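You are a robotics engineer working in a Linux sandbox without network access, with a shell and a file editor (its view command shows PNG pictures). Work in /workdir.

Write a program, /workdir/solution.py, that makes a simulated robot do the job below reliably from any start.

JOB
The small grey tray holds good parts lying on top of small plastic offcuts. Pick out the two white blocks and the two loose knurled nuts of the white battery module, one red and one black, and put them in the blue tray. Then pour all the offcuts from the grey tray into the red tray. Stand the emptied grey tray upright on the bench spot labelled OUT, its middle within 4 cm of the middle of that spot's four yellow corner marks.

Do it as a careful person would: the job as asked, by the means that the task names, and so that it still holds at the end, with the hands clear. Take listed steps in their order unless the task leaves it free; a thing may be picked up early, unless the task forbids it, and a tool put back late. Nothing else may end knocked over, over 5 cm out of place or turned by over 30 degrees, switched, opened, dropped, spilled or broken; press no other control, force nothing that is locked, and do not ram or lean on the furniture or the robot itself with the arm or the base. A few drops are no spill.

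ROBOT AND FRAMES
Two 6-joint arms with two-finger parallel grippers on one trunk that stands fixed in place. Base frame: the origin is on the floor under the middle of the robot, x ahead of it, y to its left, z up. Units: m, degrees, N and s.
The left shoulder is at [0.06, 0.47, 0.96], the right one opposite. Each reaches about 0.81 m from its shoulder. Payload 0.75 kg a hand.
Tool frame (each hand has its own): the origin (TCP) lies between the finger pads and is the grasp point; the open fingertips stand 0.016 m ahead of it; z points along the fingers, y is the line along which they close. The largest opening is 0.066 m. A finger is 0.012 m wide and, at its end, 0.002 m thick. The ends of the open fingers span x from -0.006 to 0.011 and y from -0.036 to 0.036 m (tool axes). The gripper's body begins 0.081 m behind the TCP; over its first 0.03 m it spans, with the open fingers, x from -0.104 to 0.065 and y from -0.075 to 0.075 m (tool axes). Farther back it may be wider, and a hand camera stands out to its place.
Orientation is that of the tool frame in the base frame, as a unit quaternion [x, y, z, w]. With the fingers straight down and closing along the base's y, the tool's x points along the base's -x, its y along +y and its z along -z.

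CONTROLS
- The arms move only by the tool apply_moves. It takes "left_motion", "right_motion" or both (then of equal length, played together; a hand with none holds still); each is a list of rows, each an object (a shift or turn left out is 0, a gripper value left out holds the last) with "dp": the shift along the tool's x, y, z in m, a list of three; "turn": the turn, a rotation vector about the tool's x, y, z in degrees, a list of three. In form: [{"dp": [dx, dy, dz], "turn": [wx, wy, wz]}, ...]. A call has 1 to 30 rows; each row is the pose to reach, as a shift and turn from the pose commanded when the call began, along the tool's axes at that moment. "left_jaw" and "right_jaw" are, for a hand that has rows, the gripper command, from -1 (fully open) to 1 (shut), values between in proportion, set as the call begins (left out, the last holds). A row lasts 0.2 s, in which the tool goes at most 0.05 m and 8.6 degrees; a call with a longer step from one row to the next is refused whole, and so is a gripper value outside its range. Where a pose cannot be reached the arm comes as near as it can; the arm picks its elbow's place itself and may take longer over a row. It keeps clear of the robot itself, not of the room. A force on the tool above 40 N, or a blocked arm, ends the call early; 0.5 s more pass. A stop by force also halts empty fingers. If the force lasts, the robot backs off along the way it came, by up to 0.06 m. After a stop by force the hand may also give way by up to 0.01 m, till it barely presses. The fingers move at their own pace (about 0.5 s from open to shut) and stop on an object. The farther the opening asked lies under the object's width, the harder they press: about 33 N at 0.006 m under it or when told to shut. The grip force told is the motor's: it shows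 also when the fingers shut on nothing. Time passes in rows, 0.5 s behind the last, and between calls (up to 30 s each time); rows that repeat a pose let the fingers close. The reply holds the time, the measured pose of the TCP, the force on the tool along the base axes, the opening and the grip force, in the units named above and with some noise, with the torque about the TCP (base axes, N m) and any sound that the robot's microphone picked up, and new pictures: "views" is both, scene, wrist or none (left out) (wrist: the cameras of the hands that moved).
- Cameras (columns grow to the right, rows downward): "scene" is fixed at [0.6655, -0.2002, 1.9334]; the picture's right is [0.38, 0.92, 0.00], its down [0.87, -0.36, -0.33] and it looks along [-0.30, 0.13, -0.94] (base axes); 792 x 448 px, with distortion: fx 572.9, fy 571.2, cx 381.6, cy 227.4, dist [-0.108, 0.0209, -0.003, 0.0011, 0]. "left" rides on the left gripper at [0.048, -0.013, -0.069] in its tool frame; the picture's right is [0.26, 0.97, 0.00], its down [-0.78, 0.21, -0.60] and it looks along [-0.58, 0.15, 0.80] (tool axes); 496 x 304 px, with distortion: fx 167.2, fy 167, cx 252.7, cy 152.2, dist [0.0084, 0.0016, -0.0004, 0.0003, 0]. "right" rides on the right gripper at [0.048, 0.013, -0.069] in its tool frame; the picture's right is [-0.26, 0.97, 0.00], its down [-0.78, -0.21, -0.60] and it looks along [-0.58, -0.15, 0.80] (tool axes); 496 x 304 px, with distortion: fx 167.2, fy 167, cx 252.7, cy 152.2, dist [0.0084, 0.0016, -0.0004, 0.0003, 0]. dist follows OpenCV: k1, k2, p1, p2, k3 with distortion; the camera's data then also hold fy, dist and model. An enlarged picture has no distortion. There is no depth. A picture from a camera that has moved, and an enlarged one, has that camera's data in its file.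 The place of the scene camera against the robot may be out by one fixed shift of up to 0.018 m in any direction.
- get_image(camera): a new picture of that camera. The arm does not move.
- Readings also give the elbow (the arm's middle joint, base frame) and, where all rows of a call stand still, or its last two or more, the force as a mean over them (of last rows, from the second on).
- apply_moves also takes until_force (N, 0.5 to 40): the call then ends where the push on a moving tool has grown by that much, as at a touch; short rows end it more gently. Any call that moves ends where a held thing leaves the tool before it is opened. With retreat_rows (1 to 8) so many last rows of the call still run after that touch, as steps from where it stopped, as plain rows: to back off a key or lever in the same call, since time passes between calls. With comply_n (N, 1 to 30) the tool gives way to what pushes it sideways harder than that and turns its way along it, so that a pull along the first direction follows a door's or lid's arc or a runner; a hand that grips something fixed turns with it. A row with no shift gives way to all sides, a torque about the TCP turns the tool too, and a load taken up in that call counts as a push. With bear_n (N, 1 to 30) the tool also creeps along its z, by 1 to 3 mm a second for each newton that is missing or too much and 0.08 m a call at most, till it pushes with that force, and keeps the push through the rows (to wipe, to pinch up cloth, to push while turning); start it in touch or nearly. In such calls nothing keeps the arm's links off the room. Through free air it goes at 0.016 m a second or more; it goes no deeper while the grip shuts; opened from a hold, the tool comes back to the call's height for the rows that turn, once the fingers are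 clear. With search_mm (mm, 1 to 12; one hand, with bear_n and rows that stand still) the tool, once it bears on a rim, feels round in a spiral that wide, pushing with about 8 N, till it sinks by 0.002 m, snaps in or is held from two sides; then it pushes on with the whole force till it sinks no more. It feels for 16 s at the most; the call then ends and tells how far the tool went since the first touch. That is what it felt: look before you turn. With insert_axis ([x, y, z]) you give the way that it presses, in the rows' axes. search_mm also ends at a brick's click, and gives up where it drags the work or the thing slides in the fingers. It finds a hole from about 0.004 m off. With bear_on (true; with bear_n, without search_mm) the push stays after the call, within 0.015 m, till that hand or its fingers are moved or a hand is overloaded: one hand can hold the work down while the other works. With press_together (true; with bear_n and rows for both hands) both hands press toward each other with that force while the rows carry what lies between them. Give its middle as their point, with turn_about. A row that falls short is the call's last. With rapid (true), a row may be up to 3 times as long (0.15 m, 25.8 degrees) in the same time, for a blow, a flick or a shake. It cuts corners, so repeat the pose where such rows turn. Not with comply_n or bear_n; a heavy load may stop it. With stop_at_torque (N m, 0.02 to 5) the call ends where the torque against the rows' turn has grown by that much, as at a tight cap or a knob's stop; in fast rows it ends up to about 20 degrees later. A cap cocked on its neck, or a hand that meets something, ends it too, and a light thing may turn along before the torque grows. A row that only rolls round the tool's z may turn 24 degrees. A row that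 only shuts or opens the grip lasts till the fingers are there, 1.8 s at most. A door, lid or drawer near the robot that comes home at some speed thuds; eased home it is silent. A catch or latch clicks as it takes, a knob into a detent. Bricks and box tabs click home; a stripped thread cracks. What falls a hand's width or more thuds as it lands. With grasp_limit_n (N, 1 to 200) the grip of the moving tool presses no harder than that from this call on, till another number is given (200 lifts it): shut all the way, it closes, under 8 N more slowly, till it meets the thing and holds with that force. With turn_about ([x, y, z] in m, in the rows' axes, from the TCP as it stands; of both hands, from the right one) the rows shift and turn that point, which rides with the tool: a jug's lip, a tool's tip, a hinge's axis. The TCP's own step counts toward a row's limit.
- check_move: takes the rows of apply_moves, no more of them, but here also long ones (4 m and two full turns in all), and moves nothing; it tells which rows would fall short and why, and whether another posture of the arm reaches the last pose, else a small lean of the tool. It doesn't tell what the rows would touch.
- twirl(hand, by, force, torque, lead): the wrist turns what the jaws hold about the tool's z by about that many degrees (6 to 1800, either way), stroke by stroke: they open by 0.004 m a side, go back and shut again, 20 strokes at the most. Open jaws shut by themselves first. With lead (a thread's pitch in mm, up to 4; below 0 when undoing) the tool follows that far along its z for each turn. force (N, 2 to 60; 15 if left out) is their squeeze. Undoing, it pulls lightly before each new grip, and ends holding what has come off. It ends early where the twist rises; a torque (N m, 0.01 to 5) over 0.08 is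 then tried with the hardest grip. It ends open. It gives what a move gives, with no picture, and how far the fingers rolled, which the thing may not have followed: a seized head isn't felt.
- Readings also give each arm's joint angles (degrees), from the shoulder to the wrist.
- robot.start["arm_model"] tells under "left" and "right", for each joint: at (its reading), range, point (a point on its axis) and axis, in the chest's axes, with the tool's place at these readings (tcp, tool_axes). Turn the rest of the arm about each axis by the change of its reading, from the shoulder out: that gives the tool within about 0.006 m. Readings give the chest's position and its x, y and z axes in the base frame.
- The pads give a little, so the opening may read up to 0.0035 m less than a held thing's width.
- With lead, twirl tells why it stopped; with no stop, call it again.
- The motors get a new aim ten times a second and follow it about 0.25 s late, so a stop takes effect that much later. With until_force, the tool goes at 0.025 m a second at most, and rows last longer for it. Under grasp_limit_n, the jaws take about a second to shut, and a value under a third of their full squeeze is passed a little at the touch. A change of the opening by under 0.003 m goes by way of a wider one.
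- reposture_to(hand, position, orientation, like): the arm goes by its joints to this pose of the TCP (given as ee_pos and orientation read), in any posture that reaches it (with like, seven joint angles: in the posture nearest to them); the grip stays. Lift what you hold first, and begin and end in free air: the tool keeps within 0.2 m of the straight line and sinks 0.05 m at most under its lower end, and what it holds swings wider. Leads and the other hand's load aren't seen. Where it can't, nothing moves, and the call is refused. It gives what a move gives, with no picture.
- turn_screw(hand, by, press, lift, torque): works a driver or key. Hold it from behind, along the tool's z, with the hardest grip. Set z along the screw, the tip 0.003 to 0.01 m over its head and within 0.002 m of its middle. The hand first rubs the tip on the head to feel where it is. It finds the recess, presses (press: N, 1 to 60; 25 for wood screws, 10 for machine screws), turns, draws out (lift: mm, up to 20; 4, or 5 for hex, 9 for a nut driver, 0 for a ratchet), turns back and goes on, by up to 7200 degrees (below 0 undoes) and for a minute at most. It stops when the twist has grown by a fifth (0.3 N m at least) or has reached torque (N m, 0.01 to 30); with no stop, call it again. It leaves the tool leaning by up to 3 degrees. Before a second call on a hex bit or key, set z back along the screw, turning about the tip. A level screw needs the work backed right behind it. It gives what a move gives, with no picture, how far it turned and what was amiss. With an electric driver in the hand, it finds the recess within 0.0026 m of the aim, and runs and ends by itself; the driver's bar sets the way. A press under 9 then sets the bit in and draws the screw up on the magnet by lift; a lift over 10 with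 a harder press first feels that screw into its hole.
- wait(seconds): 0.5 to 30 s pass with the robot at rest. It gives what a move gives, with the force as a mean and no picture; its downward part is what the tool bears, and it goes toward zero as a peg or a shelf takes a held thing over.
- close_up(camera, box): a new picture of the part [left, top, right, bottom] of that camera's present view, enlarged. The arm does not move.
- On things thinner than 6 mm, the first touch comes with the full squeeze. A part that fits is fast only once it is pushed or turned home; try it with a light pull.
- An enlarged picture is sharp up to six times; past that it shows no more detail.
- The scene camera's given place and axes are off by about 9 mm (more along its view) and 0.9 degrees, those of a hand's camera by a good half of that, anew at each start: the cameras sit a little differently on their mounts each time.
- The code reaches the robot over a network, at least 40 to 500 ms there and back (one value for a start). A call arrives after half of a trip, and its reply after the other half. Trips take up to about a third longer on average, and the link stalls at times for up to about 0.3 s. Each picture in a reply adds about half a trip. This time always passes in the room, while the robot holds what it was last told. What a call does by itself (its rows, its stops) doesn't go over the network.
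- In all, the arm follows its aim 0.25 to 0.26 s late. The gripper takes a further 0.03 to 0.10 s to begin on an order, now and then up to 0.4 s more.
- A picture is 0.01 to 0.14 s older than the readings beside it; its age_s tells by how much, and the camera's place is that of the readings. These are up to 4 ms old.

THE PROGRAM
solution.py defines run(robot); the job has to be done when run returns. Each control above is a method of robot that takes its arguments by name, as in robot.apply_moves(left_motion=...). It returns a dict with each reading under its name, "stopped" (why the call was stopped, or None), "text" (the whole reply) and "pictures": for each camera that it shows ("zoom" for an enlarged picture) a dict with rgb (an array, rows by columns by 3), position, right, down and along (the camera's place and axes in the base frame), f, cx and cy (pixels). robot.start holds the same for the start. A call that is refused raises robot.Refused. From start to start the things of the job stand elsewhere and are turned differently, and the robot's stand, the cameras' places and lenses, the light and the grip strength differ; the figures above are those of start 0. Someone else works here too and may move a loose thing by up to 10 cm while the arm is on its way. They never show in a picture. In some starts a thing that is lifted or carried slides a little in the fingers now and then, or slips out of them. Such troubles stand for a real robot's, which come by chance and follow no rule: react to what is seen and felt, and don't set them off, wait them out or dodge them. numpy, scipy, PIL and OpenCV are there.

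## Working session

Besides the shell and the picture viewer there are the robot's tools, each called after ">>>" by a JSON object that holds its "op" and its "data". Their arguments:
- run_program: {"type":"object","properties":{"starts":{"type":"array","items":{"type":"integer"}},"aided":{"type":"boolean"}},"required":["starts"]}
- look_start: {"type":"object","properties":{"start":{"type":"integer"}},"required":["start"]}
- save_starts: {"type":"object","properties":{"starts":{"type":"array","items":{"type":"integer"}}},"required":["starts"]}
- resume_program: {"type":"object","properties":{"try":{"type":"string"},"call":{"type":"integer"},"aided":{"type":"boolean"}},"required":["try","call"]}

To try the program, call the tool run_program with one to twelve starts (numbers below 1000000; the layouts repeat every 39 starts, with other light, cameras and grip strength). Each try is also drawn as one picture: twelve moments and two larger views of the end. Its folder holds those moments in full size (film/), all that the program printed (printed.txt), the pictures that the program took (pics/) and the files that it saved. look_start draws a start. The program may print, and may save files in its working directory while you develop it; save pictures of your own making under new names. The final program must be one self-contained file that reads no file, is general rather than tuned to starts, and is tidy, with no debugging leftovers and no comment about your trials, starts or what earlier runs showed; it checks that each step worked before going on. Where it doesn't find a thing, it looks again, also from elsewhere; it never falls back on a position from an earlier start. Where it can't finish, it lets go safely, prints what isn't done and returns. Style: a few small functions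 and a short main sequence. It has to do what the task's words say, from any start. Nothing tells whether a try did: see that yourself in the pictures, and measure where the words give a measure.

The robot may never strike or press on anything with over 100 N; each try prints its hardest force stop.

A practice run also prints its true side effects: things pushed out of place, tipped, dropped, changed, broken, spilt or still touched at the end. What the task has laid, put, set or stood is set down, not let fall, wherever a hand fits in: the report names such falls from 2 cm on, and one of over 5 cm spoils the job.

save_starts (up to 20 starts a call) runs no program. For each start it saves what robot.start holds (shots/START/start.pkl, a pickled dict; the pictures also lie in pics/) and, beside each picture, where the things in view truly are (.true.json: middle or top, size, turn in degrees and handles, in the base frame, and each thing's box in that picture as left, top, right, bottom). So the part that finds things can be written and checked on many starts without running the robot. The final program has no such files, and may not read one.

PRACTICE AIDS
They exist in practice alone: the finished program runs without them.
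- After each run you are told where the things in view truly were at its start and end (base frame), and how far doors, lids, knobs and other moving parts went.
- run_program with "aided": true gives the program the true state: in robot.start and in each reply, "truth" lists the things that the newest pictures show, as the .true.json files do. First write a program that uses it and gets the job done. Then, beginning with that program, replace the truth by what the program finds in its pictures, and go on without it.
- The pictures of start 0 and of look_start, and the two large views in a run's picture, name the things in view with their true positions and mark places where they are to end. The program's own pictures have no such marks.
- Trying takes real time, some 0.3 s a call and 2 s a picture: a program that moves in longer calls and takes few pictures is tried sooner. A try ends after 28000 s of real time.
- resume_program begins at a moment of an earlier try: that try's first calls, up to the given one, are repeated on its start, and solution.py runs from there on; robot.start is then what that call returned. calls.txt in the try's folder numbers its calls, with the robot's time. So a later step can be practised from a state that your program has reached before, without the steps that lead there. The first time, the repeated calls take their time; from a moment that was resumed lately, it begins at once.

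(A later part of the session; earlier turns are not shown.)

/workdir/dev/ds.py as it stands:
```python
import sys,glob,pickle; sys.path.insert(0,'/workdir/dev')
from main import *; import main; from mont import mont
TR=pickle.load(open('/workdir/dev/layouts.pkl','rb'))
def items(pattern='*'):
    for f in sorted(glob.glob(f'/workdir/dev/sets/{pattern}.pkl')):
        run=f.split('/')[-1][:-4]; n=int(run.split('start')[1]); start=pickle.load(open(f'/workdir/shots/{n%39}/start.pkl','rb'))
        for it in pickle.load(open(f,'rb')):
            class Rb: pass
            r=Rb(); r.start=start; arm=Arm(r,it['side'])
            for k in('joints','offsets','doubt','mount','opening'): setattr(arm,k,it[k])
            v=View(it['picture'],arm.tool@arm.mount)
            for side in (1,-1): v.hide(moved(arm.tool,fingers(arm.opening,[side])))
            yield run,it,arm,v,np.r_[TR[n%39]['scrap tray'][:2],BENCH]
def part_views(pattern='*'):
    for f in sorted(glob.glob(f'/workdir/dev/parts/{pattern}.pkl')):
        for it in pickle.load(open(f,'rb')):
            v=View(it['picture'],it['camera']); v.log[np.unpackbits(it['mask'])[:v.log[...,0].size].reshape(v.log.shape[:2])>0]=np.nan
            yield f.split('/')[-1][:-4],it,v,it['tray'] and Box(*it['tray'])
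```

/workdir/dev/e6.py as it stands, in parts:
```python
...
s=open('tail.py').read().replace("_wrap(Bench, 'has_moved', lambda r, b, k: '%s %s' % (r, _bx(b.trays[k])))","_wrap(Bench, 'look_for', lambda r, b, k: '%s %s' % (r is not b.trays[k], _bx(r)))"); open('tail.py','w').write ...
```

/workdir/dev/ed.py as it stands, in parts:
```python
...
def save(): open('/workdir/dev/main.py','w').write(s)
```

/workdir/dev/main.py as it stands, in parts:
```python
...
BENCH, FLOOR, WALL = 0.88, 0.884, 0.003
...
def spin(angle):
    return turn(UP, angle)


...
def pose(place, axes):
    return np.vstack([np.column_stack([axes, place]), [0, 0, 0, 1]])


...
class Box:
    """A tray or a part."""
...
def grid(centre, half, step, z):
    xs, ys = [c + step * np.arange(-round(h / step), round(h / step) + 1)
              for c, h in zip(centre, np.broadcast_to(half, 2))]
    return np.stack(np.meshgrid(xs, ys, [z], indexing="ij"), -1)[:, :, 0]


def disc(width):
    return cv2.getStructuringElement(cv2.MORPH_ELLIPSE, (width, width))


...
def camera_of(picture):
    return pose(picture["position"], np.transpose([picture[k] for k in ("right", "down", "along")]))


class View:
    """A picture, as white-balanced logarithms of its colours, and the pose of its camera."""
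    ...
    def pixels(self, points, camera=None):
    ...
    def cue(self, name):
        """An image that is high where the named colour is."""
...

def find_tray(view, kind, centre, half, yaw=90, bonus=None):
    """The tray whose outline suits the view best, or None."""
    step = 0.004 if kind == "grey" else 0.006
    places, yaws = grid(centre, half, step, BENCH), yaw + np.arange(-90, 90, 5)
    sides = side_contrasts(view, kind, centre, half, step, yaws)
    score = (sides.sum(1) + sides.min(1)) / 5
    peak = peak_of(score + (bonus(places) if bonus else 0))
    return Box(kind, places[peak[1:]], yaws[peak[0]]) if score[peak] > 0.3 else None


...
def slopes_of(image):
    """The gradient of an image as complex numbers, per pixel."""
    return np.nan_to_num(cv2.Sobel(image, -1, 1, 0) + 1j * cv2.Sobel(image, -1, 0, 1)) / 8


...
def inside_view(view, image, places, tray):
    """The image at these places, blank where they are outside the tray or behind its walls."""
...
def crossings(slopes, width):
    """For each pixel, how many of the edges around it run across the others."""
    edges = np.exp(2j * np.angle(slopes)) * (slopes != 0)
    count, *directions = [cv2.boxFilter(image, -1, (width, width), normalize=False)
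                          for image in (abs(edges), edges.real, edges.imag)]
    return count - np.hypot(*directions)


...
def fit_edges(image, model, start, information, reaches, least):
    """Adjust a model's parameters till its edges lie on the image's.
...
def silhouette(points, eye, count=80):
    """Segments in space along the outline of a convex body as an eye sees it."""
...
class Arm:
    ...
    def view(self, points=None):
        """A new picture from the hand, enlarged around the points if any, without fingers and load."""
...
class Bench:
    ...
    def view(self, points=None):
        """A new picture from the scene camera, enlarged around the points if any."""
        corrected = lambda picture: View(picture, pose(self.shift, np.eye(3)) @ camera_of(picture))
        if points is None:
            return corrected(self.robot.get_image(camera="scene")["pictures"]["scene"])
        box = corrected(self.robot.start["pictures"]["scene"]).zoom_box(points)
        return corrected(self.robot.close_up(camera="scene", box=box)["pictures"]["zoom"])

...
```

```bash
cd /workdir; sed -n 900,1321p dev/main.py
```

```text
def plan_discard(bench, arm):
    """The pose that holds the load just above the offcuts in the red tray."""
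    red = bench.trays["red"]
    places = moved(red.frame, grid((0, 0), (0.105, 0.06), 0.015, 0).reshape(-1, 3))
    effort = lambda place: (apart(place, red.place) + 3 * max(0.55, apart(place, arm.shoulder))
                            - 6 * min(0.03, apart(place, np.array(bench.dropped_at)).min()))
    tools = (rest_at(bench, arm, red, place) for place in sorted(places, key=effort))
    return next((raised(tool, 0.007) for tool in tools if tool is not None), None)


def pour_path(bench, hold, target, heading, rise, roll, count):
    """Roll the held tray over, its lowest corner as close above the target as the hand allows."""
    size, load = SIZES["grey"], moved(hold, Box("grey", (0, 0), 0).corners())
    tilt = tilt_of(hold)
    down = -(aim(heading, tilt + rise, roll) @ hold[:3, :3])[2]
    spout = np.r_[np.sign(down[:2]) * (np.divide(size[:2], 2) - 0.015), size[2] + 0.03]
    path = []
    for s in np.linspace(0, 1, count):
        axes = aim(heading, tilt + s * rise, s * roll)
        path.append(bench.flying(pose(target - axes @ moved(hold, spout * min(1, 1.6 * s)), axes), load, 0.018))
    return path


def plan_pour(bench, arm, tool, hold):
    """The cost and poses of the best pour into the red tray, from this pose with this hold."""
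    red, options = bench.trays["red"], {}
    side, steep = -np.sign(hold[1, 3]), 50 - tilt_of(hold)
    targets = grid((0, 0), (0.08, 0.027), 0.027, 0).reshape(-1, 3)
    for local, swing, (rise, roll) in product(targets, range(-90, 91, 15), ((42, 155), (52, 140))):
        target = moved(red.frame, local)
        shape = (target, arm.outward(target) + swing, rise + 2 * steep, side * roll)
        first, last = pour_path(bench, hold, *shape, 2)
        if arm.reaches(first) and arm.trace([last], slack=1):
            fall = moved(last @ hold, Box("grey", (0, 0), 0).corners())[:, 2].min() - FLOOR
            around = abs(wrap(shape[1] - bearing(tool[:3, 2])))
            cost = 20 * fall + 25 * red.outside(target) + 4 * abs(local[0]) + around / 150
            options.setdefault((swing, roll), []).append((cost, shape))
    cheapest = lambda group: sorted(group, key=lambda option: option[0])
    for cost, shape in cheapest(option for group in options.values() for option in cheapest(group)[:2]):
        path = pour_path(bench, hold, *shape, 28)
        if arm.trace(path):
            return cost, path
    return None


def plan_stand(bench, arm, hold):
    """The cost and the pose of the best way to stand the held tray on the spot."""
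    options = []
    for shift, yaw in product(grid((0, 0), 0.012, 0.012, 0).reshape(-1, 3), range(0, 360, 10)):
        tray = Box("grey", bench.spot + shift, yaw)
        tool = tray.frame @ np.linalg.inv(hold)
        swing = abs(wrap(bearing(tool[:3, 2]) - arm.outward(tray.place)))
        if swing < 80 and arm.reaches(tool, raised(tool, 0.045)):
            room = min(bench.room(tool, PINCH_OPENING, [bench.trays["red"], bench.trays["blue"]]),
                       bench.to_clutter(moved(tray.frame, tray.corners())).min(), 0.03)
            if room > 0.003:
                cost = 40 * np.linalg.norm(shift) - 80 * room + abs(wrap(yaw - 90, 180)) / 60
                options.append((cost, (cost, tool)))
    return best(options)


def plan_pinch(bench, arm, to_pour):
    """The pose that pinches a wall of the grey tray so that the rest of the job is within reach."""
    tray, options = bench.trays["grey"], []
    for side, way in product(range(4), (90, -90)):
        out = tray.yaw + 90 * side
        place = tray.place + spin(out) @ (tray.size[side % 2] / 2 - WALL / 2, 0.005 * np.sign(way), 0.036)
        tools = {tilt: pose(place, aim(out + way, tilt)) for tilt in (50, 43, 36)}
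        rooms = {tilt: min(0.0025, bench.room(tool, PINCH_OPENING, bench.trays.values()))
                 for tilt, tool in tools.items()}
        tilt = max(rooms, key=rooms.get)
        tool, hold = tools[tilt], np.linalg.inv(tools[tilt]) @ tray.frame
        swing = abs(wrap(out + way - arm.outward(place)))
        if rooms[tilt] < 0 or swing > 80 or not arm.reaches(tool, raised(tool, 0.06)):
            continue
        stand = plan_stand(bench, arm, hold)
        pour = plan_pour(bench, arm, tool, hold) if to_pour else (0,)
        if pour and (stand or to_pour):
            options.append((pour[0] + (stand[0] if stand else 20) - 500 * rooms[tilt] + side % 2, tool))
    return best(options)


# ---------------------------------------------------------------- steps

def travel(bench, arm, tool, opening=None):
    """Take the hand and its load to a pose, or as little above it as is safe."""
    load = fingers(opening or arm.opening) if arm.load is None else arm.load
    shift, twist = difference(arm.tool, tool)
    half_way = arm.tool @ pose(shift / 2, turn(twist, 0.5))
    other_way_round = [pose(half_way[:3, 3], spin(180) @ half_way[:3, :3])]
    # Dipping the fingers on the way keeps the wrist from stretching out, where it would whirl round.
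    for via, extra, dip in product(([], other_way_round), (0.02, 0.01, 0), (0, 10, 20, 30, -10, -20)):
        line = [arm.tool, *straight([arm.tool, *via, tool], 0.025, 6)]
        dips = dip * np.sin(np.linspace(0, np.pi, len(line)))
        path = bench.route([arm.leaned(p, angle) for p, angle in zip(line, dips)], load, extra)
        if arm.trace(path, arm.angles, slack=2, jerk=42):
            return arm.move(*path, opening=opening if arm.load is None else None)
    raise Trouble("there is no way for the hand to its goal")


def let_go(bench, arm):
    """Open shut fingers a little and lift them clear; draw an outstretched arm in a little."""
    if arm.held:
        frame = arm.tool @ arm.hold
        bench.note_left(Box(arm.held.kind, moved(arm.tool, arm.load.mean(0)), bearing(frame[:3, 0])))
    arm.held = arm.load = None
    if arm.reply[f"{arm.side}_grip_force"] > 1:
        arm.grip(arm.opening + RELEASE)
    clear = max(raised(arm.tool, 0.005), bench.flying(arm.tool, fingers(arm.opening), 0.024), key=height_of)
    drawn_in = pose(clear[:3, 3] - 0.02 * spin(arm.outward(clear[:3, 3]))[:, 0], clear[:3, :3])
    arm.move(*([clear] if arm.angles[2] > EASY_ELBOW else [clear, drawn_in]))


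def set_down(bench, arm, tool):
    travel(bench, arm, raised(tool, 0.03))
    arm.lower(tool)
    let_go(bench, arm)


def survey(bench, arms):
    """Find the trays and the spot, from the hands too if the scene camera misses one."""
    for arm in arms:
        arm.jump(arm.rest)
    scene = bench.view()
    complete = bench.discover(scene) or bench.discover(bench.view())
    for arm, y in product(arms, (0.3, 0.0)):
        if not complete:
            place = np.array([0.5, y * arm.sign, BENCH])
            arm.jump(arm.overlook(place, 0.36, arm.outward(place)))
            picture = bench.robot.get_image(camera=arm.side)["pictures"][arm.side]
            complete = bench.discover(View(picture, camera_of(picture)))
            arm.jump(arm.rest)
    if not complete:
        raise Trouble("the three trays and the spot are not all in sight")
    bench.map_clutter(scene)
    bench.first_view = scene


def locate(bench, arm, kind, side=0):
    """Find a tray from above, wherever it is now; each new try looks from another side."""
    guess = bench.trays[kind]
    for attempt in range(5):
        outward, swing = arm.outward(guess.place), (0, 65, -65)[(side + attempt + bench.setbacks) % 3]
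        heading = outward + wrap(guess.yaw - 90 - outward + swing, 180)
        travel(bench, arm, arm.overlook(guess.place, VIEW_FROM[kind] + 0.02 * attempt, heading), JAW)
        view = arm.view()
        found = find_tray(view, kind, guess.place, 0.14, guess.yaw)
        tray = found and arm.fit_tray(view, found, 0.02, (10, 6, 4, 3, 2.5))
        bench.trays[kind] = tray or bench.trays[kind]
        if tray and apart(tray.place, guess.place) < 0.2 * VIEW_FROM[kind]:
            return
        guess = tray or found or guess
        if not tray and attempt % 2:
            travel(bench, arm, arm.rest)
            guess = bench.look_for(kind)
    raise Trouble(f"the {kind} tray is not found again")


def look_closely(bench, arm, kind):
    """Refine a tray's place and the arm's offsets in an enlarged view. Returns it and whether they fit."""
    old = bench.trays[kind]
    view = arm.view(moved(old.frame, old.corners() * 1.15))
    tray = arm.fit_tray(view, old, 0.004, (16, 10, 6, 4, 4))
    bench.trays[kind] = tray or old
    return view, tray is not None


def come_down(bench, arm, kind, plan, height, opening=None):
    """Lower the hand to a pose planned at a tray, after making sure that the tray has stayed in place."""
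    stayed = False
    for _ in range(4):
        tool, before = plan(), bench.trays[kind]
        if tool is None:
            raise Trouble(f"there is no room or reach for the hand at the {before.name}")
        travel(bench, arm, raised(tool, height), opening)
        if look_closely(bench, arm, kind)[1] or stayed:
            return arm.lower(bench.trays[kind].frame @ np.linalg.inv(before.frame) @ tool)
        locate(bench, arm, kind)
        stayed = apart(bench.trays[kind].place, before.place) < 0.01
    raise Trouble(f"the {before.name} does not stay in place")


def parts_in(bench, arm, kind, side=0):
    """The good parts that lie in a tray, blocks first."""
    locate(bench, arm, kind, side)
    view, tray = look_closely(bench, arm, kind)[0], bench.trays[kind]
    return [part for sort in GOOD_PARTS for part in find_parts(view, sort, tray.place, 0.6 * tray.size[0], tray)]


def offcuts_left(bench, arm):
    """Take the arm away and look into the grey tray with the scene camera."""
    travel(bench, arm, arm.rest)
    tray = bench.trays["grey"]
    view = bench.view(moved(tray.frame, tray.corners() * 1.6))
    tray = find_tray(view, "grey", tray.place, 0.024, tray.yaw)
    return tray is not None and is_littered(view, tray)


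def strays(bench, arm, place, kinds=GOOD_PARTS):
    """The things of these kinds that lie loose on the bench around a place, the nearest first."""
    place = np.r_[place[:2], BENCH]
    travel(bench, arm, arm.overlook(place, 0.28, arm.outward(place) + (0, 35, -35)[bench.setbacks % 3]), JAW)
    view = arm.view(grid(place, 0.16, 0.16, BENCH).reshape(-1, 3))
    for tray in bench.trays.values():
        view.hide(moved(tray.frame, tray.corners()))
    parts = [part for kind in kinds for part in find_parts(view, kind, place, 0.2)]
    return sorted((part for part in parts if bench.to_clutter(part.place) > 0.045),
                  key=lambda part: apart(part.place, place))


def align(bench, arm):
    """Find the spot's marks from the hand, and bring the scene camera in line with that."""
    travel(bench, arm, arm.overlook(bench.spot, 0.28, arm.outward(bench.spot)))
    spot = find_spot(arm.view(), bench.spot, 0.06)
    if spot is not None:
        bench.shift += spot - bench.spot
        bench.spot = spot


def get_ready(bench, arm):
    """Bring the hand camera, the arm and the scene camera in line with each other."""
    grey = bench.trays["grey"]
    arm.jump(arm.overlook(grey.place, VIEW_FROM["grey"] + 0.04 * bench.setbacks, 25 * arm.sign * bench.setbacks))
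    arm.calibrate()
    locate(bench, arm, "grey")
    align(bench, arm)
    return True


def still_missing(bench, arm):
    """The good parts that have not been taken, or that are not to be seen in the blue tray from any side."""
    sighted = Counter()
    for side in range(3):
        seen = [part for part in parts_in(bench, arm, "blue", side) if bench.taken[part.kind]]
        hidden = [old for old in bench.sorted_parts() if all(part.outside(old.place) > 0.01 for part in seen)]
        bench.note_sorted(seen + hidden)
        sighted |= Counter(part.kind for part in seen) & bench.taken
        if not (bench.delivered & GOOD_PARTS) - sighted:
            break
    return GOOD_PARTS - sighted


def draw_out(bench, arm, part):
    """Draw a part away from the grey tray's walls, with the shut fingertips on its top."""
    tray = bench.trays["grey"]
    inward = tray.frame[:3, :2] @ -np.sign((part.place - tray.place) @ tray.frame[:3, :2])
    touch = part.place + 0.002 * inward + UP * (part.size[2] - 0.007)
    leans = [aim(arm.outward(touch), tilt) for tilt in range(0, 31, 10)]
    tool = arm.easiest(pose(touch - axes @ PAD, axes) for axes in leans)
    if tool is None:
        raise Trouble(f"the {part.name} is out of reach")
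    travel(bench, arm, tool, 0)
    arm.lower(tool)
    arm.move(pose(0.014 * inward, np.eye(3)) @ tool, step=0.003)
    let_go(bench, arm)


def next_part(bench, arm, missing):
    """A missing part and the plan to take it, from the grey tray or else from the bench around."""
    for place in (None, *bench.dropped_at[-1:], bench.trays["grey"].place, bench.trays["blue"].place):
        parts = parts_in(bench, arm, "grey") if place is None else strays(bench, arm, place)
        wanted = [part for part in parts if missing[part.kind]]
        for part in wanted:
            if plan := plan_grasp(bench, arm, part, [other for other in parts if other is not part]):
                return part, plan
        if wanted and place is None:
            draw_out(bench, arm, wanted[bench.setbacks % len(wanted)])
            raise Trouble("a part lay too close to the walls to be grasped")
    raise Trouble(f"no {' or '.join(missing)} is found where the fingers can take it")


def take(bench, arm, part, plan):
    """Grasp a part after a second look from just above it."""
    tool, opening, width = plan
    bench.failed_grasps.append(tool)
    travel(bench, arm, tool, opening)
    in_tray, around = bench.tray_at(part.place), moved(part.frame, part.corners() * (4, 4, 1))
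    view = look_closely(bench, arm, "grey")[0] if in_tray else arm.view(around)
    again = find_parts(view, part.kind, part.place, 0.04 if in_tray else 0.06, in_tray and bench.trays["grey"])
    seen = best((np.linalg.norm(new.place - part.place), new) for new in again)
    if seen is None or np.linalg.norm(seen.place - part.place) > (0.012 if in_tray else 0.025):
        if part.kind in GOOD_PARTS:
            raise Trouble(f"the {part.name} is not where it was seen")
        seen = part
    arm.lower(pose(seen.place - part.place, np.eye(3)) @ tool)
    thinnest = 0.01 if part.kind in GOOD_PARTS else 0.002
    arm.grasp(Box(part.kind, seen.place, part.yaw, part.place[2]), thinnest, width + 0.005)
    bench.taken[part.kind] += 1
    arm.move(bench.flying(arm.tool, arm.load, 0.018))
    bench.failed_grasps.clear()


def sort_parts(bench, arm):
    """Move one more good part to the blue tray, or tell that all are seen there."""
    missing = still_missing(bench, arm)
    if missing:
        part, plan = next_part(bench, arm, missing)
        take(bench, arm, part, plan)
        come_down(bench, arm, "blue", lambda: plan_drop(bench, arm, sum(missing.values()) - 1), 0.03)
        bench.delivered[part.kind] += 1
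        let_go(bench, arm)
    return not missing


def pinch(bench, arm, to_pour):
    """Pinch a wall of the grey tray."""
    come_down(bench, arm, "grey", lambda: plan_pinch(bench, arm, to_pour), 0, PINCH_OPENING)
    arm.grasp(bench.trays["grey"], 0.0008, 0.006)
    del bench.trays["grey"]


def pour(bench, arm):
    """Empty the held tray into the red one and turn it upright again."""
    for _ in range(3):
        plan = plan_pour(bench, arm, arm.tool, arm.hold)
        if plan is None:
            raise Trouble("the red tray is out of reach with this hold")
        path = plan[1]
        travel(bench, arm, path[0])
        before, bench.trays["red"] = bench.trays["red"], bench.look_for("red")
        if bench.trays["red"] is before:
            break
    arm.move(*path)
    arm.move(*path[-2:-5:-1], *path[-3:])
    bench.poured = True
    arm.move(*path[::-1])


def clear_tray(bench, arm):
    """Pour the grey tray out and stand it on the spot, or tell that it is seen there empty."""
    if not bench.poured:
        locate(bench, arm, "red")
    locate(bench, arm, "grey")
    look_closely(bench, arm, "grey")
    full = not bench.poured or offcuts_left(bench, arm)
    if not full and np.linalg.norm(bench.trays["grey"].place - bench.spot) < 0.028:
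        return True
    pinch(bench, arm, full)
    if full:
        pour(bench, arm)
    plan = plan_stand(bench, arm, arm.hold)
    if plan is None:
        raise Trouble("the spot is out of reach with this hold")
    set_down(bench, arm, plan[1])
    return False


def clear_spill(bench, arm):
    """Move one spilt offcut from the bench to the red tray, or tell that none is seen."""
    travel(bench, arm, arm.rest)
    for place in bench.look_for_spill():
        offcuts = [one for one in strays(bench, arm, place, OFFCUTS) if apart(one.place, place) < 0.06]
        for offcut in offcuts:
            if plan := plan_grasp(bench, arm, offcut, [other for other in offcuts if other is not offcut]):
                take(bench, arm, offcut, plan)
                locate(bench, arm, "red")
                come_down(bench, arm, "red", lambda: plan_discard(bench, arm), 0.03)
                let_go(bench, arm)
                return False
        if offcuts:
            raise Trouble("a spilt offcut lies where the fingers can't take it")
    return True


def withdraw(bench, arm):
    travel(bench, arm, arm.rest)
    return True


def put_back(bench, arm):
    """Set what is held down where it was taken, or else as low as it goes here, and lift the hand clear."""
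    with suppress(Trouble):
        if arm.holds():
            return set_down(bench, arm, arm.held.frame @ np.linalg.inv(arm.hold))
    with suppress(Trouble):
        if arm.holds():
            arm.move(min(arm.tool, bench.flying(arm.tool, arm.load, 0), key=height_of))
    with suppress(Trouble):
        let_go(bench, arm)


def persist(step, bench, arm, rounds):
    """Repeat a step till it tells that its goal is reached; after trouble, put back what is held."""
    for _ in range(rounds):
        try:
            done = step(bench, arm)
            bench.setbacks = 0
            if done:
                return True
        except Trouble as trouble:
            print("Setback:", trouble)
            bench.setbacks += 1
            put_back(bench, arm)
    return False


def work(bench, arm):
    """Do the steps of the job in their order."""
    if not persist(get_ready, bench, arm, 4):
        raise Trouble("nothing is sorted or poured, as the hand camera can't be brought in line")
    if not persist(sort_parts, bench, arm, 18):
        print("Not done: not all good parts are seen in the blue tray")
        if GOOD_PARTS - bench.delivered:
            raise Trouble("nothing is poured, as a good part may still be in the grey tray")
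    if not persist(clear_tray, bench, arm, 6):
        raise Trouble("the grey tray is not seen empty on the spot")
    if not persist(clear_spill, bench, arm, 10):
        raise Trouble("an offcut is still seen on the bench")


def run(robot):
    bench, arms, arm = Bench(robot), [Arm(robot, side) for side in ("left", "right")], None
    try:
        survey(bench, arms)
        arm = arms[int(bench.trays["grey"].place[1] < 0)]
        work(bench, arm)
    except Trouble as trouble:
        print("Not done:", trouble)
    if arm and not persist(withdraw, bench, arm, 3):
        print("Not done: the arm is not back at rest")
```

```bash
cd /workdir; for d in runs/042_start*; do echo "== $d: $(cat $d/printed.txt | tr '\n' '|' | cut -c1-400)"; done; ls runs/042_start151; cat dev/x2.py; cat dev/tail.py; cat dev/u1.py
```

```text
== runs/042_start151: 
== runs/042_start152: 
== runs/042_start153: 
== runs/042_start154: 
== runs/042_start155: 
== runs/042_start156: 
== runs/042_start157: 
== runs/042_start158: 
== runs/042_start159: 
== runs/042_start160: 
== runs/042_start161: 
== runs/042_start162: 
calls.txt
film
film.png
pics
printed.txt
solution.py

_take0 = take
_rng = [None]
_slips = Counter()
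def take(bench, arm, part, plan):
    _take0(bench, arm, part, plan)
    if _rng[0] is None: _rng[0] = np.random.default_rng(int(bench.robot.start['pictures']['scene']['rgb'].sum()) + SEED)
    g = _rng[0]
    if _slips[part.kind] < (2 if part.kind == 'black nut' else 1) and g.random() < (0.85 if part.kind == 'black nut' else 0.5):
        _slips[part.kind] += 1
        way = g.uniform(0.15, 0.75) * (bench.trays['blue'].place - part.place) * (1, 1, 0) if g.random() < 0.25 else 0
        t = arm.tool
        t = pose(t[:3, 3] + way + np.r_[g.normal(0, 0.005, 2), g.uniform(0, 0.015)], turn(t[:3, 1], g.uniform(-15, 15)) @ t[:3, :3])
        try: travel(bench, arm, t)
        except Trouble: pass
        print('drop', part.kind, 'carry' if np.any(way) else 'lift')
        arm.grip(0.04); arm.grip(0)


# ---- development logging
import pickle as _pk, traceback as _tb, time as _time
np.set_printoptions(precision=1, suppress=True, linewidth=220)
_LOG, _LINES = [], []
def _say(*a):
    _LINES.append(' '.join(str(x) for x in a))
class _Rb:
    def __init__(s, r): s.r, s.start, s.Refused, s.clock = r, r.start, r.Refused, 0
    def __getattr__(s, n):
        def f(**k):
            o = getattr(s.r, n)(**k); s.clock = o.get('clock', s.clock); _LOG.append((n, k, o)); return o
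        return f
def _wrap(owner, name, show):
    g = owner if isinstance(owner, dict) else None
    f = g[name] if g else getattr(owner, name)
    def w(*a, **k):
        t = _time.process_time()
        try: r = f(*a, **k)
        except Trouble as e:
            _say('#%d' % len(_LOG), name, 'TROUBLE', e); raise
        s = show(r, *a, **k)
        if s is not None: _say('#%d' % len(_LOG), '%.0fs' % _R[0].clock, name, s, ('cpu %.1f' % (_time.process_time() - t)) * (_time.process_time() - t > 1.5))
        return r
    if g: g[name] = w
    else: setattr(owner, name, w)
_R = [None]
_bx = lambda b: 'None' if b is None else '%s%s%.0f' % (b.kind, b.place[:2] * 1e3, b.yaw)
_tl = lambda t: 'None' if t is None else '%s h%.0f t%.0f' % (t[:3, 3] * 1e3, bearing(t[:3, 2] - t[:3, 0]), np.degrees(np.arccos(np.clip(-t[2, 2], -1, 1))))
_err = lambda arm, t: 'err %s %s F%s' % ((arm.tool[:3, 3] - t[:3, 3]) * 1e3, difference(t, arm.tool)[1], np.round(arm.reply[arm.side + '_ft_force']).astype(int))
G = globals()
_wrap(Arm, 'move', lambda r, arm, *p, **k: _tl(p[-1]) + ' ' + _err(arm, p[-1]) + ' w%.1f' % (arm.opening * 1e3))
_wrap(Arm, 'jump', lambda r, arm, t, *a: _tl(t) + ' ' + _err(arm, t))
_wrap(Arm, 'grip', lambda r, arm, o: '%.1f -> %.1f %s' % (o * 1e3, arm.opening * 1e3, _tl(arm.tool)))
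_wrap(Arm, 'calibrate', lambda r, arm: str(arm.mount[:3, 3] * 1e3))
_wrap(Arm, 'fit_tray', lambda r, arm, *a: _bx(r) + ' off %s' % arm.offsets)
_wrap(Bench, 'look_for', lambda r, b, k: '%s %s' % (r is not b.trays[k], _bx(r)))
_wrap(Bench, 'discover', lambda r, b, v: ' '.join(map(_bx, b.trays.values())) + ' spot %s' % (None if b.spot is None else b.spot[:2] * 1e3))
_wrap(G, 'find_parts', lambda r, v, k, *a: ' '.join(map(_bx, r)) if r else None)
_wrap(G, 'align', lambda r, b, *a: 'shift %s spot %s' % (b.shift * 1e3, b.spot * 1e3))
_wrap(G, 'plan_grasp', lambda r, *a: 'None' if r is None else _tl(r[0]) + ' o%.0f' % (r[1] * 1e3))
_wrap(G, 'plan_drop', lambda r, *a: _tl(r))
_wrap(G, 'plan_pinch', lambda r, *a: _tl(r))
_wrap(G, 'let_go', lambda *a: '')
_wrap(G, 'look_closely', lambda *a: None)
_wrap(Arm, 'lower', lambda *a: None)
_wrap(Arm, 'play', lambda *a, **k: None)
_travel = travel
def travel(bench, arm, tool, opening=None):
    try: return _travel(bench, arm, tool, opening)
    except Trouble as e:
        _say('travel TROUBLE', e, _tl(arm.tool), arm.angles, '->', _tl(tool), arm.inverse(tool)); raise
_run = run
def run(robot):
    _R[0] = r = _Rb(robot)
    try: _run(r)
    except Exception: print(_tb.format_exc()[-900:])
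    finally:
        open('log.txt', 'w').write('\n'.join(_LINES) + '\n')
        _pk.dump((robot.start, _LOG), open('log.pkl', 'wb'))
        print('calls', len(_LOG), 'clock', r.clock)
from ds import *
O=pickle.load(open('t53.pkl','rb')); c=np.hypot(*np.mgrid[-50:51,-50:51])
O=[o for o in O if not (o['run'] in('035_start141','030_start67') and o['tilt']==0)]
for o in O:
    d=-o['img'].max(2); o['cls']=90*round(o['tilt']/90)
    o['mark']=(roundness(d,6)*(c<16)).max()
    r=np.maximum(roundness(-o['img'][...,2],22),roundness(d,22))*(c<16); i,j=peak_of(r); o['round']=r.max()
    r=roundness(-o['img'][...,2],22)*(c<16); i,j=peak_of(r); o['roundb']=r.max()
    o['rough']=blurred(abs(slopes_of(d)),7)[i,j]*100; o['rough2']=abs(slopes_of(d))[i-10:i+11,j-10:j+11].mean()*100
for k in GOOD_PARTS:
    for cls in(0,90,180):
        S=[o for o in O if o['k']==k and o['cls']==cls]
        if S: print(k,cls,len(S),*[(f,np.round(np.percentile([o[f] for o in S],(0,2,10,50,90,98,100)),2).tolist()) for f in(('mark',) if k=='block' else ('roundb','rough2'))])
```

View /workdir/runs/042_start155/film.png

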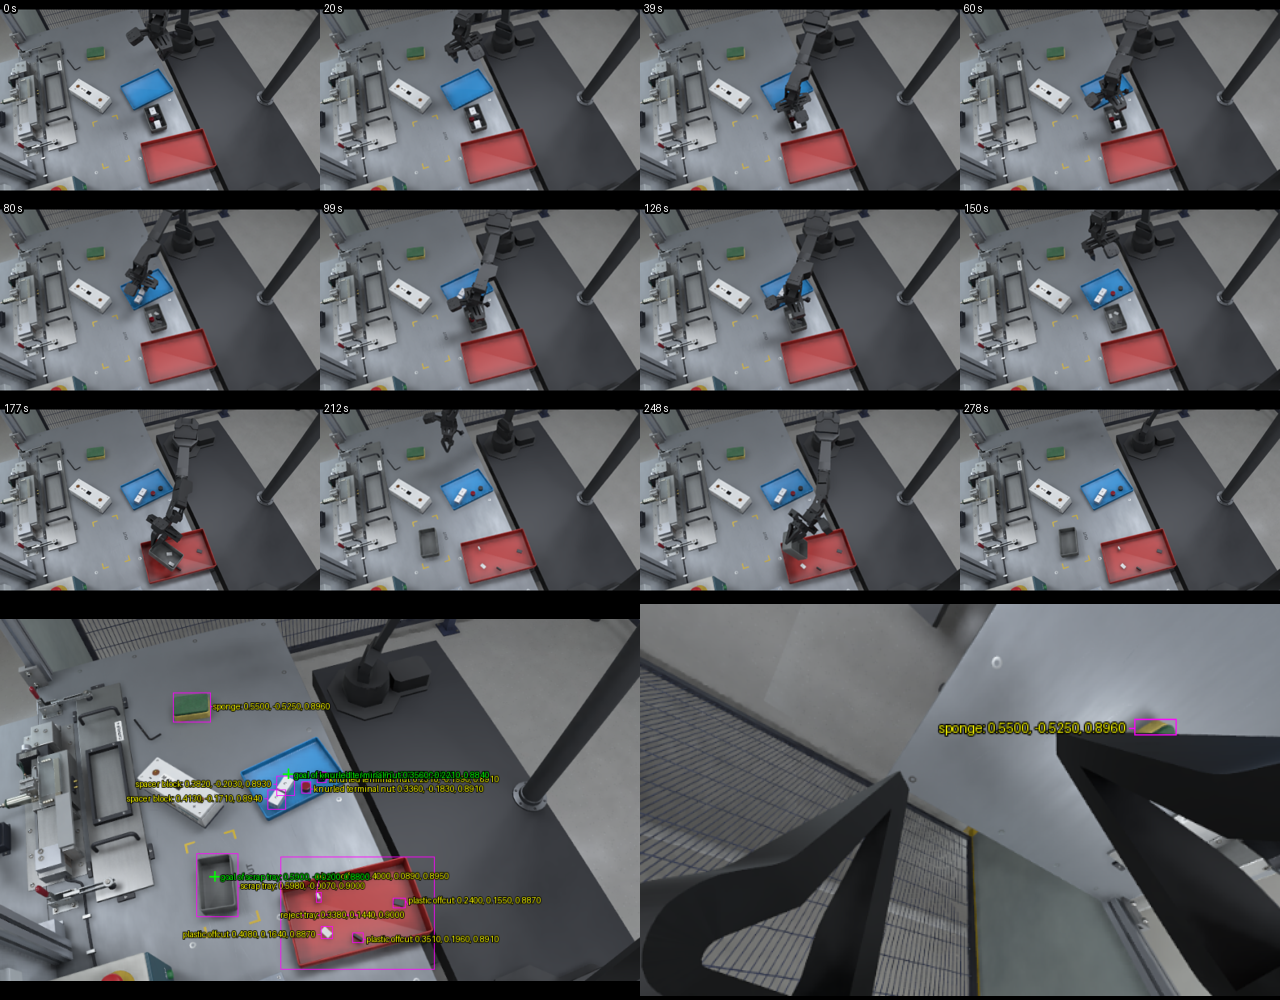

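```bash
cd /workdir; ls runs/042_start155/pics | grep png | tr '\n' ' '; echo; grep -n "scene" runs/042_start155/calls.txt | cut -c1-200
```

```text
000_left.png 000_right.png 000_scene.png 003_scene.png 005_right.png 008_right.png 010_right.png 013_right.png 014_zoom.png 018_right.png 019_zoom.png 023_zoom.png 030_zoom.png 038_right.png 039_zoom.png 043_right.png 044_zoom.png 048_zoom.png 055_zoom.png 063_right.png 064_zoom.png 068_right.png 069_zoom.png 072_zoom.png 079_zoom.png 087_right.png 088_zoom.png 092_right.png 093_zoom.png 095_zoom.png 102_zoom.png 109_right.png 111_zoom.png 113_right.png 117_right.png 118_zoom.png 120_zoom.png 126_scene.png 140_right.png 141_zoom.png 145_zoom.png 149_zoom.png 154_scene.png 168_right.png 169_zoom.png 172_zoom.png 174_scene.png 
```

```bash
cd /workdir; python -c "
from PIL import Image
ims=[Image.open('runs/042_start155/pics/%s.png'%n) for n in ('141_zoom','145_zoom','169_zoom','172_zoom')]
print([i.size for i in ims])
ims=[i.resize((int(i.width*400/i.height),400)) for i in ims]
W=max(ims[0].width+ims[1].width,ims[2].width+ims[3].width)
o=Image.new('RGB',(W,800));o.paste(ims[0],(0,0));o.paste(ims[1],(ims[0].width,0));o.paste(ims[2],(0,400));o.paste(ims[3],(ims[2].width,400));o.save('dev/a.png')"; cat runs/042_start155/pics/145_zoom.json; sed -n 1,5p runs/042_start155/calls.txt
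```

```text
[(496, 305), (792, 447), (496, 305), (792, 447)]
{"position": [0.5071, 0.3797, 1.8379], "right": [-0.9478, 0.319, 0.0], "down": [0.2787, 0.8281, -0.4864], "along": [-0.1551, -0.461, -0.8737], "f": 1946.9, "cx": 789.3, "cy": -94.4, "age_s": 0.048}1 1.7 s reposture_to
2 4.5 s reposture_to
3 4.9 s get_image
4 9.4 s reposture_to
5 9.8 s get_image
```

View /workdir/dev/a.png

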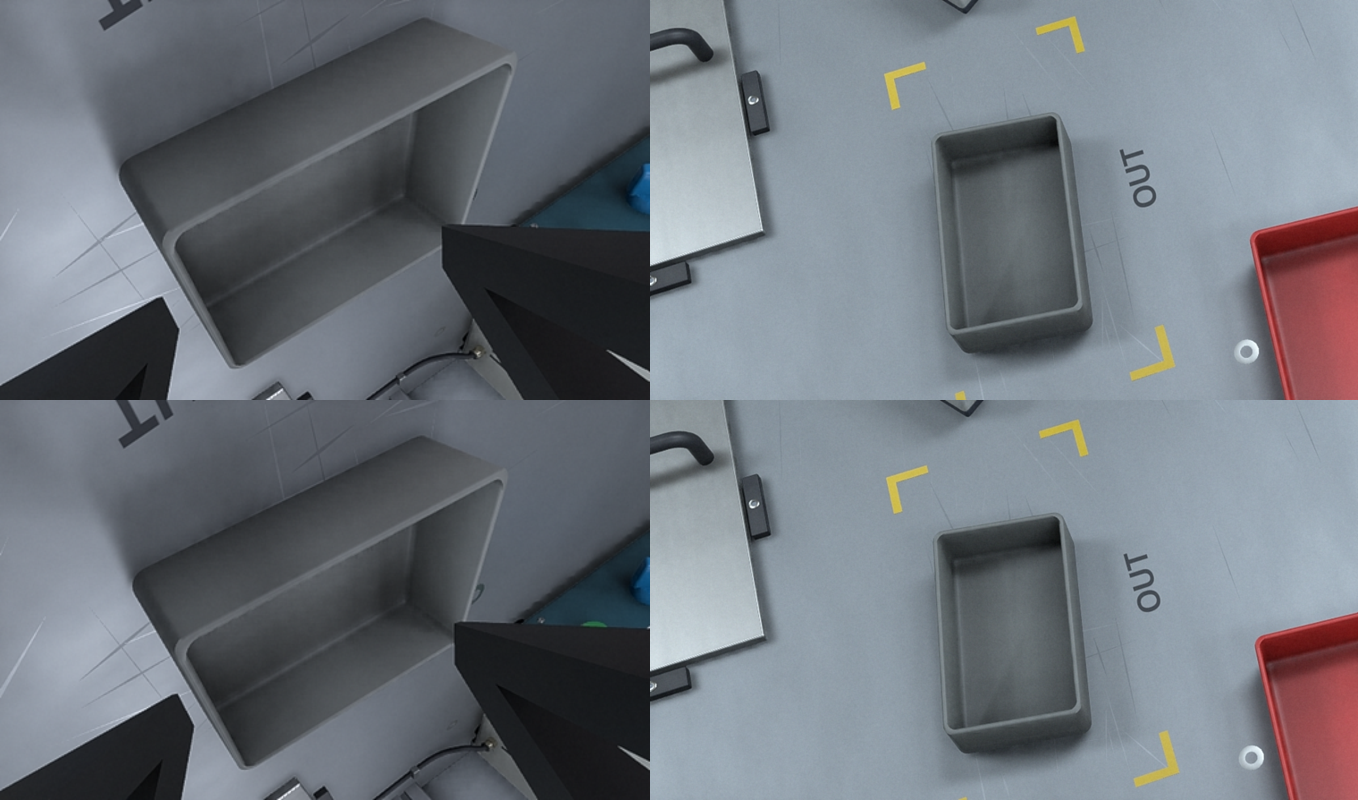

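```bash
cd /workdir/dev; cat > u2.py <<'E'
import json,sys
from PIL import Image
exec(open('main.py').read())
def load(p):
    d=json.load(open(p+'.json')); d['rgb']=np.array(Image.open(p+'.png').convert('RGB')); return View(d,camera_of(d))
outs=[]
for n in ('145','172'):
  v=load('../runs/042_start155/pics/%s_zoom'%n)
  t0=find_tray(v,'grey',np.array([0.6,-0.01,BENCH]),0.06,81)
  print(n,t0.place,t0.yaw)
  g=np.random.default_rng(0); res=[]
  for k in range(16):
    c=t0.place+np.r_[g.uniform(-0.022,0.022,2),0]; t=find_tray(v,'grey',c,0.024,81+g.uniform(-5,5))
    floor=inside_view(v,v.cue('dark'),grid(t.place,0.07,0.001,FLOOR+0.003),t)
    s=slopes_of(floor)*cv2.erode(np.isfinite(floor).astype('u1'),disc(13))
    sc=crossings(s*(abs(s)>0.05),25).max()
    print(np.round((t.place-t0.place)*1e3,1),round(t.yaw,1),round(sc,1))
E
python u2.py
```

```text
145 [0.588 0.018 0.88 ] 81
[-2.  -2.1  0. ] 81.4 11.8
[-1.3  1.8  0. ] 80.1 4.6
[ 0.7 -1.9  0. ] 86.4 84.0
[-0.9 -2.1  0. ] 81.0 12.0
[-0.3 -0.5  0. ] 78.3 9.0
[-2.3 -0.   0. ] 81.4 7.7
[-0.8  0.6  0. ] 81.3 5.9
[-0.5 -0.5  0. ] 82.5 8.8
[ 1.1 -1.1  0. ] 86.0 81.6
[1.2 0.2 0. ] 82.5 36.2
[ 0.3 -0.9  0. ] 87.4 83.7
[-2.3  1.1  0. ] 79.1 5.5
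[-0.6  1.1  0. ] 80.3 5.1
[-2.3 -0.9  0. ] 79.2 9.3
[0.1 0.9 0. ] 79.9 5.2
[-2.8 -0.   0. ] 82.2 8.1
172 [0.588 0.014 0.88 ] 81
[-2.  -2.1  0. ] 81.4 18.6
[-1.3 -2.2  0. ] 80.1 16.9
[0.7 2.1 0. ] 81.4 10.2
[-0.9 -2.1  0. ] 81.0 17.6
[-0.3 -0.5  0. ] 78.3 11.7
[-2.3 -0.   0. ] 81.4 12.3
[-0.8  0.6  0. ] 81.3 10.0
[-0.5 -0.5  0. ] 82.5 14.2
[ 1.1 -1.1  0. ] 81.0 17.7
[1.2 0.2 0. ] 82.5 36.2
[ 0.3 -0.9  0. ] 82.4 20.7
[-2.3  1.1  0. ] 79.1 8.6
[-0.6  1.1  0. ] 80.3 8.3
[-2.3 -0.9  0. ] 79.2 12.9
[0.1 0.9 0. ] 79.9 9.3
[ 1.2 -0.   0. ] 82.2 32.5
```

```bash
cd /workdir/dev; cat ds.py | head -60; grep -l is_littered t*.py; cat > u3.py <<'E'
import json,sys,glob,pickle
from PIL import Image
src=open('main.py').read()
src=src.replace('def find_tray(view, kind, centre, half, yaw=90, bonus=None):','def find_tray(view, kind, centre, half, yaw=90, bonus=None, fine=None):').replace('step = 0.004 if kind == "grey" else 0.006','step = fine or 0.004')
exec(src)
def load(p):
    d=json.load(open(p+'.json')); d['rgb']=np.array(Image.open(p+'.png').convert('RGB')); return View(d,camera_of(d))
P=[p[:-5] for p in sorted(glob.glob('../runs/*/pics/*_zoom.json')) if json.load(open(p))['position'][2]>1.6]
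print(len(P))
def score(v,t):
    floor=inside_view(v,v.cue('dark'),grid(t.place,0.07,0.001,FLOOR+0.003),t)
    s=slopes_of(floor)*cv2.erode(np.isfinite(floor).astype('u1'),disc(13))
    return crossings(s*(abs(s)>0.05),25).max()
g=np.random.default_rng(0); R=[]
for p in P[-130:]:
    v=load(p); d=v.picture; h,w=d['rgb'].shape[:2]
    ray=v.camera[:3,:3]@np.array([(w/2-d['cx'])/d['f'],(h/2-d['cy'])/d['f'],1]); c=v.camera[:3,3]+ray*(0.9-v.camera[2,3])/ray[2]
    t0=find_tray(v,'grey',c,0.04,90)
    if t0 is None: print(p,'none'); continue
    row=[]
    for fine in (0.004,0.002):
        r=[]
        for k in range(4):
            t=find_tray(v,'grey',t0.place+np.r_[g.uniform(-0.018,0.018,2),0],0.024,t0.yaw+g.uniform(-5,5),fine=fine)
            r.append(-1 if t is None else score(v,t))
        row.append(r)
    R.append((p,row))
pickle.dump(R,open('u3.pkl','wb'))
A=np.array([r for _,r in R])
for i in range(2): print(i,(A[:,i]<0).mean(),np.percentile(A[:,i],(50,80,90,95,99,100)).round(0),(A[:,i]>50).sum())
for p,r in R:
    if np.max(r)>40 or np.min(r)<0: print(p[8:],np.round(r).astype(int).tolist())
E
time python u3.py
```

```text
import sys,glob,pickle; sys.path.insert(0,'/workdir/dev')
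from main import *; import main; from mont import mont
TR=pickle.load(open('/workdir/dev/layouts.pkl','rb'))
def items(pattern='*'):
    for f in sorted(glob.glob(f'/workdir/dev/sets/{pattern}.pkl')):
        run=f.split('/')[-1][:-4]; n=int(run.split('start')[1]); start=pickle.load(open(f'/workdir/shots/{n%39}/start.pkl','rb'))
        for it in pickle.load(open(f,'rb')):
            class Rb: pass
            r=Rb(); r.start=start; arm=Arm(r,it['side'])
            for k in('joints','offsets','doubt','mount','opening'): setattr(arm,k,it[k])
            v=View(it['picture'],arm.tool@arm.mount)
            for side in (1,-1): v.hide(moved(arm.tool,fingers(arm.opening,[side])))
            yield run,it,arm,v,np.r_[TR[n%39]['scrap tray'][:2],BENCH]
def part_views(pattern='*'):
    for f in sorted(glob.glob(f'/workdir/dev/parts/{pattern}.pkl')):
        for it in pickle.load(open(f,'rb')):
            v=View(it['picture'],it['camera']); v.log[np.unpackbits(it['mask'])[:v.log[...,0].size].reshape(v.log.shape[:2])>0]=np.nan
            yield f.split('/')[-1][:-4],it,v,it['tray'] and Box(*it['tray'])
151
../runs/032_start141/pics/127_zoom none
0 0.007751937984496124 [  4.  19.  38. 101. 319. 410.] 42
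1 0.01937984496124031 [  3.  12.  26.  47. 310. 417.] 25
015_start49/pics/156_zoom [[278, 270, 272, 272], [300, 273, 293, 274]]
015_start50/pics/139_zoom [[226, 210, 220, 220], [229, 221, 233, 227]]
015_start68/pics/113_zoom [[237, 216, 225, 225], [233, 224, 232, 218]]
023_start106/pics/140_zoom [[2, 76, 2, 118], [63, 2, 3, 45]]
023_start111/pics/163_zoom [[67, 19, 12, 5], [3, 5, 7, 7]]
024_start115/pics/145_zoom [[2, 41, 4, 2], [30, 27, 6, 7]]
024_start116/pics/144_zoom [[19, 10, 24, 4], [8, 8, 42, 25]]
025_start40/pics/163_zoom [[42, 0, 1, 1], [1, 5, 1, 0]]
025_start42/pics/135_zoom [[43, 20, 45, 40], [26, 29, 24, 30]]
026_start125/pics/138_zoom [[3, 19, 8, 19], [10, 17, 46, 17]]
026_start129/pics/137_zoom [[4, 70, 17, 28], [10, 4, 4, 4]]
027_start134/pics/152_zoom [[13, 14, 38, 16], [40, 78, 69, 35]]
028_start136/pics/144_zoom [[9, 10, 96, 34], [5, 6, 4, 4]]
029_start119/pics/151_zoom [[4, 13, 4, 51], [5, 7, 87, 4]]
029_start136/pics/151_zoom [[5, 5, 6, 4], [7, 4, 65, 28]]
030_start59/pics/219_zoom [[19, 12, 38, 7], [6, 3, 43, 9]]
030_start67/pics/160_zoom [[43, 16, 3, 21], [7, 4, 5, 3]]
031_start139/pics/145_zoom [[6, 3, 3, 3], [46, 14, 3, 2]]
031_start141/pics/141_zoom [[102, 33, 4, 5], [6, 24, 29, 20]]
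031_start143/pics/143_zoom [[52, 65, 10, 23], [42, 6, 2, 49]]
031_start147/pics/143_zoom [[74, 57, 62, 28], [8, 17, 13, 15]]
033_start141/pics/128_zoom [[410, 367, 409, 404], [-1, 411, 326, 417]]
034_start141/pics/123_zoom [[307, 310, 307, -1], [-1, -1, -1, 312]]
036_start141/pics/125_zoom [[-1, -1, 171, 116], [-1, -1, -1, -1]]
037_start141/pics/125_zoom [[-1, 339, 320, 313], [330, -1, 335, -1]]
038_start25/pics/146_zoom [[4, 91, 5, 2], [4, 3, 4, 5]]
038_start44/pics/140_zoom [[2, 85, 48, 98], [4, 3, 7, 77]]
039_start141/pics/148_zoom [[3, 31, 62, 21], [30, 15, 2, 22]]
039_start25/pics/173_zoom [[23, 63, 16, 2], [4, 15, 6, 3]]
039_start60/pics/155_zoom [[3, 100, 14, 21], [19, 2, 4, 3]]
042_start159/pics/138_zoom [[34, 29, 26, 21], [32, 54, 30, 32]]
real	3m15.053s
user	3m8.312s
sys	0m4.984s
```

```bash
cd /workdir/dev; cat > u4.py <<'E'
import json,sys,glob,pickle
from PIL import Image
exec(open('main.py').read())
def load(p):
    d=json.load(open(p+'.json')); d['rgb']=np.array(Image.open(p+'.png').convert('RGB')); return View(d,camera_of(d))
R0=pickle.load(open('u3.pkl','rb'))
P=[p for p,r in R0 if np.max(r)>30 and not any(k in p for k in('033_','034_','036_','037_'))]+['../runs/042_start155/pics/145_zoom']
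def score(v,t):
    floor=inside_view(v,v.cue('dark'),grid(t.place,0.07,0.001,FLOOR+0.003),t)
    s=slopes_of(floor)*cv2.erode(np.isfinite(floor).astype('u1'),disc(13))
    return crossings(s*(abs(s)>0.05),25).max()
def refit(view,tray):
    hull=tray.hull(); camera=lambda x: np.linalg.inv(pose((*x[:2],BENCH),spin(x[2])))@view.camera
    def model(near):
        segments=silhouette(hull,camera(near)[:3,3]); return lambda x: view.pixels(segments,camera(x))
    x,_,m,seen=fit_edges(view.cue('olive'),model,np.r_[tray.place[:2],tray.yaw],np.diag([0.005**-2]*2+[5**-2]),(10,6,4,4),0.008)
    return Box('grey',x[:2],x[2])
g=np.random.default_rng(0); R=[]
for p in P:
    v=load(p); d=v.picture; h,w=d['rgb'].shape[:2]
    ray=v.camera[:3,:3]@np.array([(w/2-d['cx'])/d['f'],(h/2-d['cy'])/d['f'],1]); c=v.camera[:3,3]+ray*(0.9-v.camera[2,3])/ray[2]
    t0=find_tray(v,'grey',c,0.04,90); r=[]
    for k in range(6):
        t=find_tray(v,'grey',t0.place+np.r_[g.uniform(-0.018,0.018,2),0],0.024,t0.yaw+g.uniform(-5,5))
        r.append((score(v,t),min(score(v,Box('grey',t.place,t.yaw+a)) for a in(-4,0,4)),score(v,refit(v,t))))
    r=np.array(r); R.append(r); print(p[8:],r.min(0).round(),r.max(0).round())
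E
time python u4.py
```

```text
015_start49/pics/156_zoom [270. 270. 300.] [300. 300. 305.]
015_start50/pics/139_zoom [195. 189. 228.] [230. 221. 230.]
015_start50/pics/194_zoom [2. 2. 2.] [23. 11.  2.]
015_start68/pics/113_zoom [213. 213. 220.] [225. 225. 220.]
018_start58/pics/229_zoom [4. 2. 9.] [32. 12.  9.]
023_start106/pics/140_zoom [2. 2. 3.] [55. 18.  3.]
023_start111/pics/163_zoom [3. 3. 7.] [52. 10. 21.]
024_start115/pics/145_zoom [ 4.  4. 18.] [22.  5. 18.]
024_start116/pics/144_zoom [5. 5. 7.] [39. 12. 15.]
024_start119/pics/147_zoom [5. 4. 5.] [26.  6.  7.]
024_start122/pics/138_zoom [ 5.  2. 19.] [39. 22. 42.]
025_start40/pics/163_zoom [0. 0. 2.] [5. 1. 2.]
025_start42/pics/135_zoom [18. 18. 34.] [73. 45. 55.]
026_start125/pics/138_zoom [3. 3. 6.] [127.  47.  17.]
026_start129/pics/137_zoom [ 7.  4. 12.] [71. 25. 24.]
027_start134/pics/152_zoom [7. 4. 4.] [31. 26. 49.]
028_start136/pics/144_zoom [3. 3. 3.] [34. 19. 16.]
029_start119/pics/151_zoom [3. 3. 5.] [14. 14.  8.]
029_start136/pics/151_zoom [4. 4. 4.] [129.  46.  12.]
030_start59/pics/219_zoom [ 3.  3. 10.] [38. 14. 10.]
030_start67/pics/160_zoom [2. 2. 5.] [54. 16.  5.]
031_start139/pics/145_zoom [2. 2. 3.] [3. 3. 3.]
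031_start141/pics/141_zoom [4. 3. 4.] [37.  8. 12.]
031_start143/pics/143_zoom [1. 1. 7.] [55. 16.  7.]
031_start147/pics/143_zoom [18. 12. 18.] [64. 51. 39.]
038_start17/pics/142_zoom [3. 3. 5.] [19.  9.  6.]
038_start25/pics/146_zoom [4. 3. 4.] [19. 18.  9.]
038_start44/pics/140_zoom [3. 2. 6.] [38.  5.  6.]
039_start141/pics/148_zoom [4. 3. 3.] [33.  7. 11.]
039_start25/pics/146_zoom [2. 2. 3.] [60. 16. 11.]
039_start25/pics/173_zoom [3. 3. 4.] [87. 68. 12.]
039_start60/pics/155_zoom [3. 3. 2.] [37. 13.  7.]
042_start155/pics/172_zoom [ 9.  9. 28.] [32. 16. 37.]
042_start159/pics/138_zoom [17. 14. 55.] [38. 34. 55.]
042_start155/pics/145_zoom [ 5.  5. 31.] [93. 39. 35.]
real	1m54.984s
user	1m51.880s
sys	0m3.065s
```

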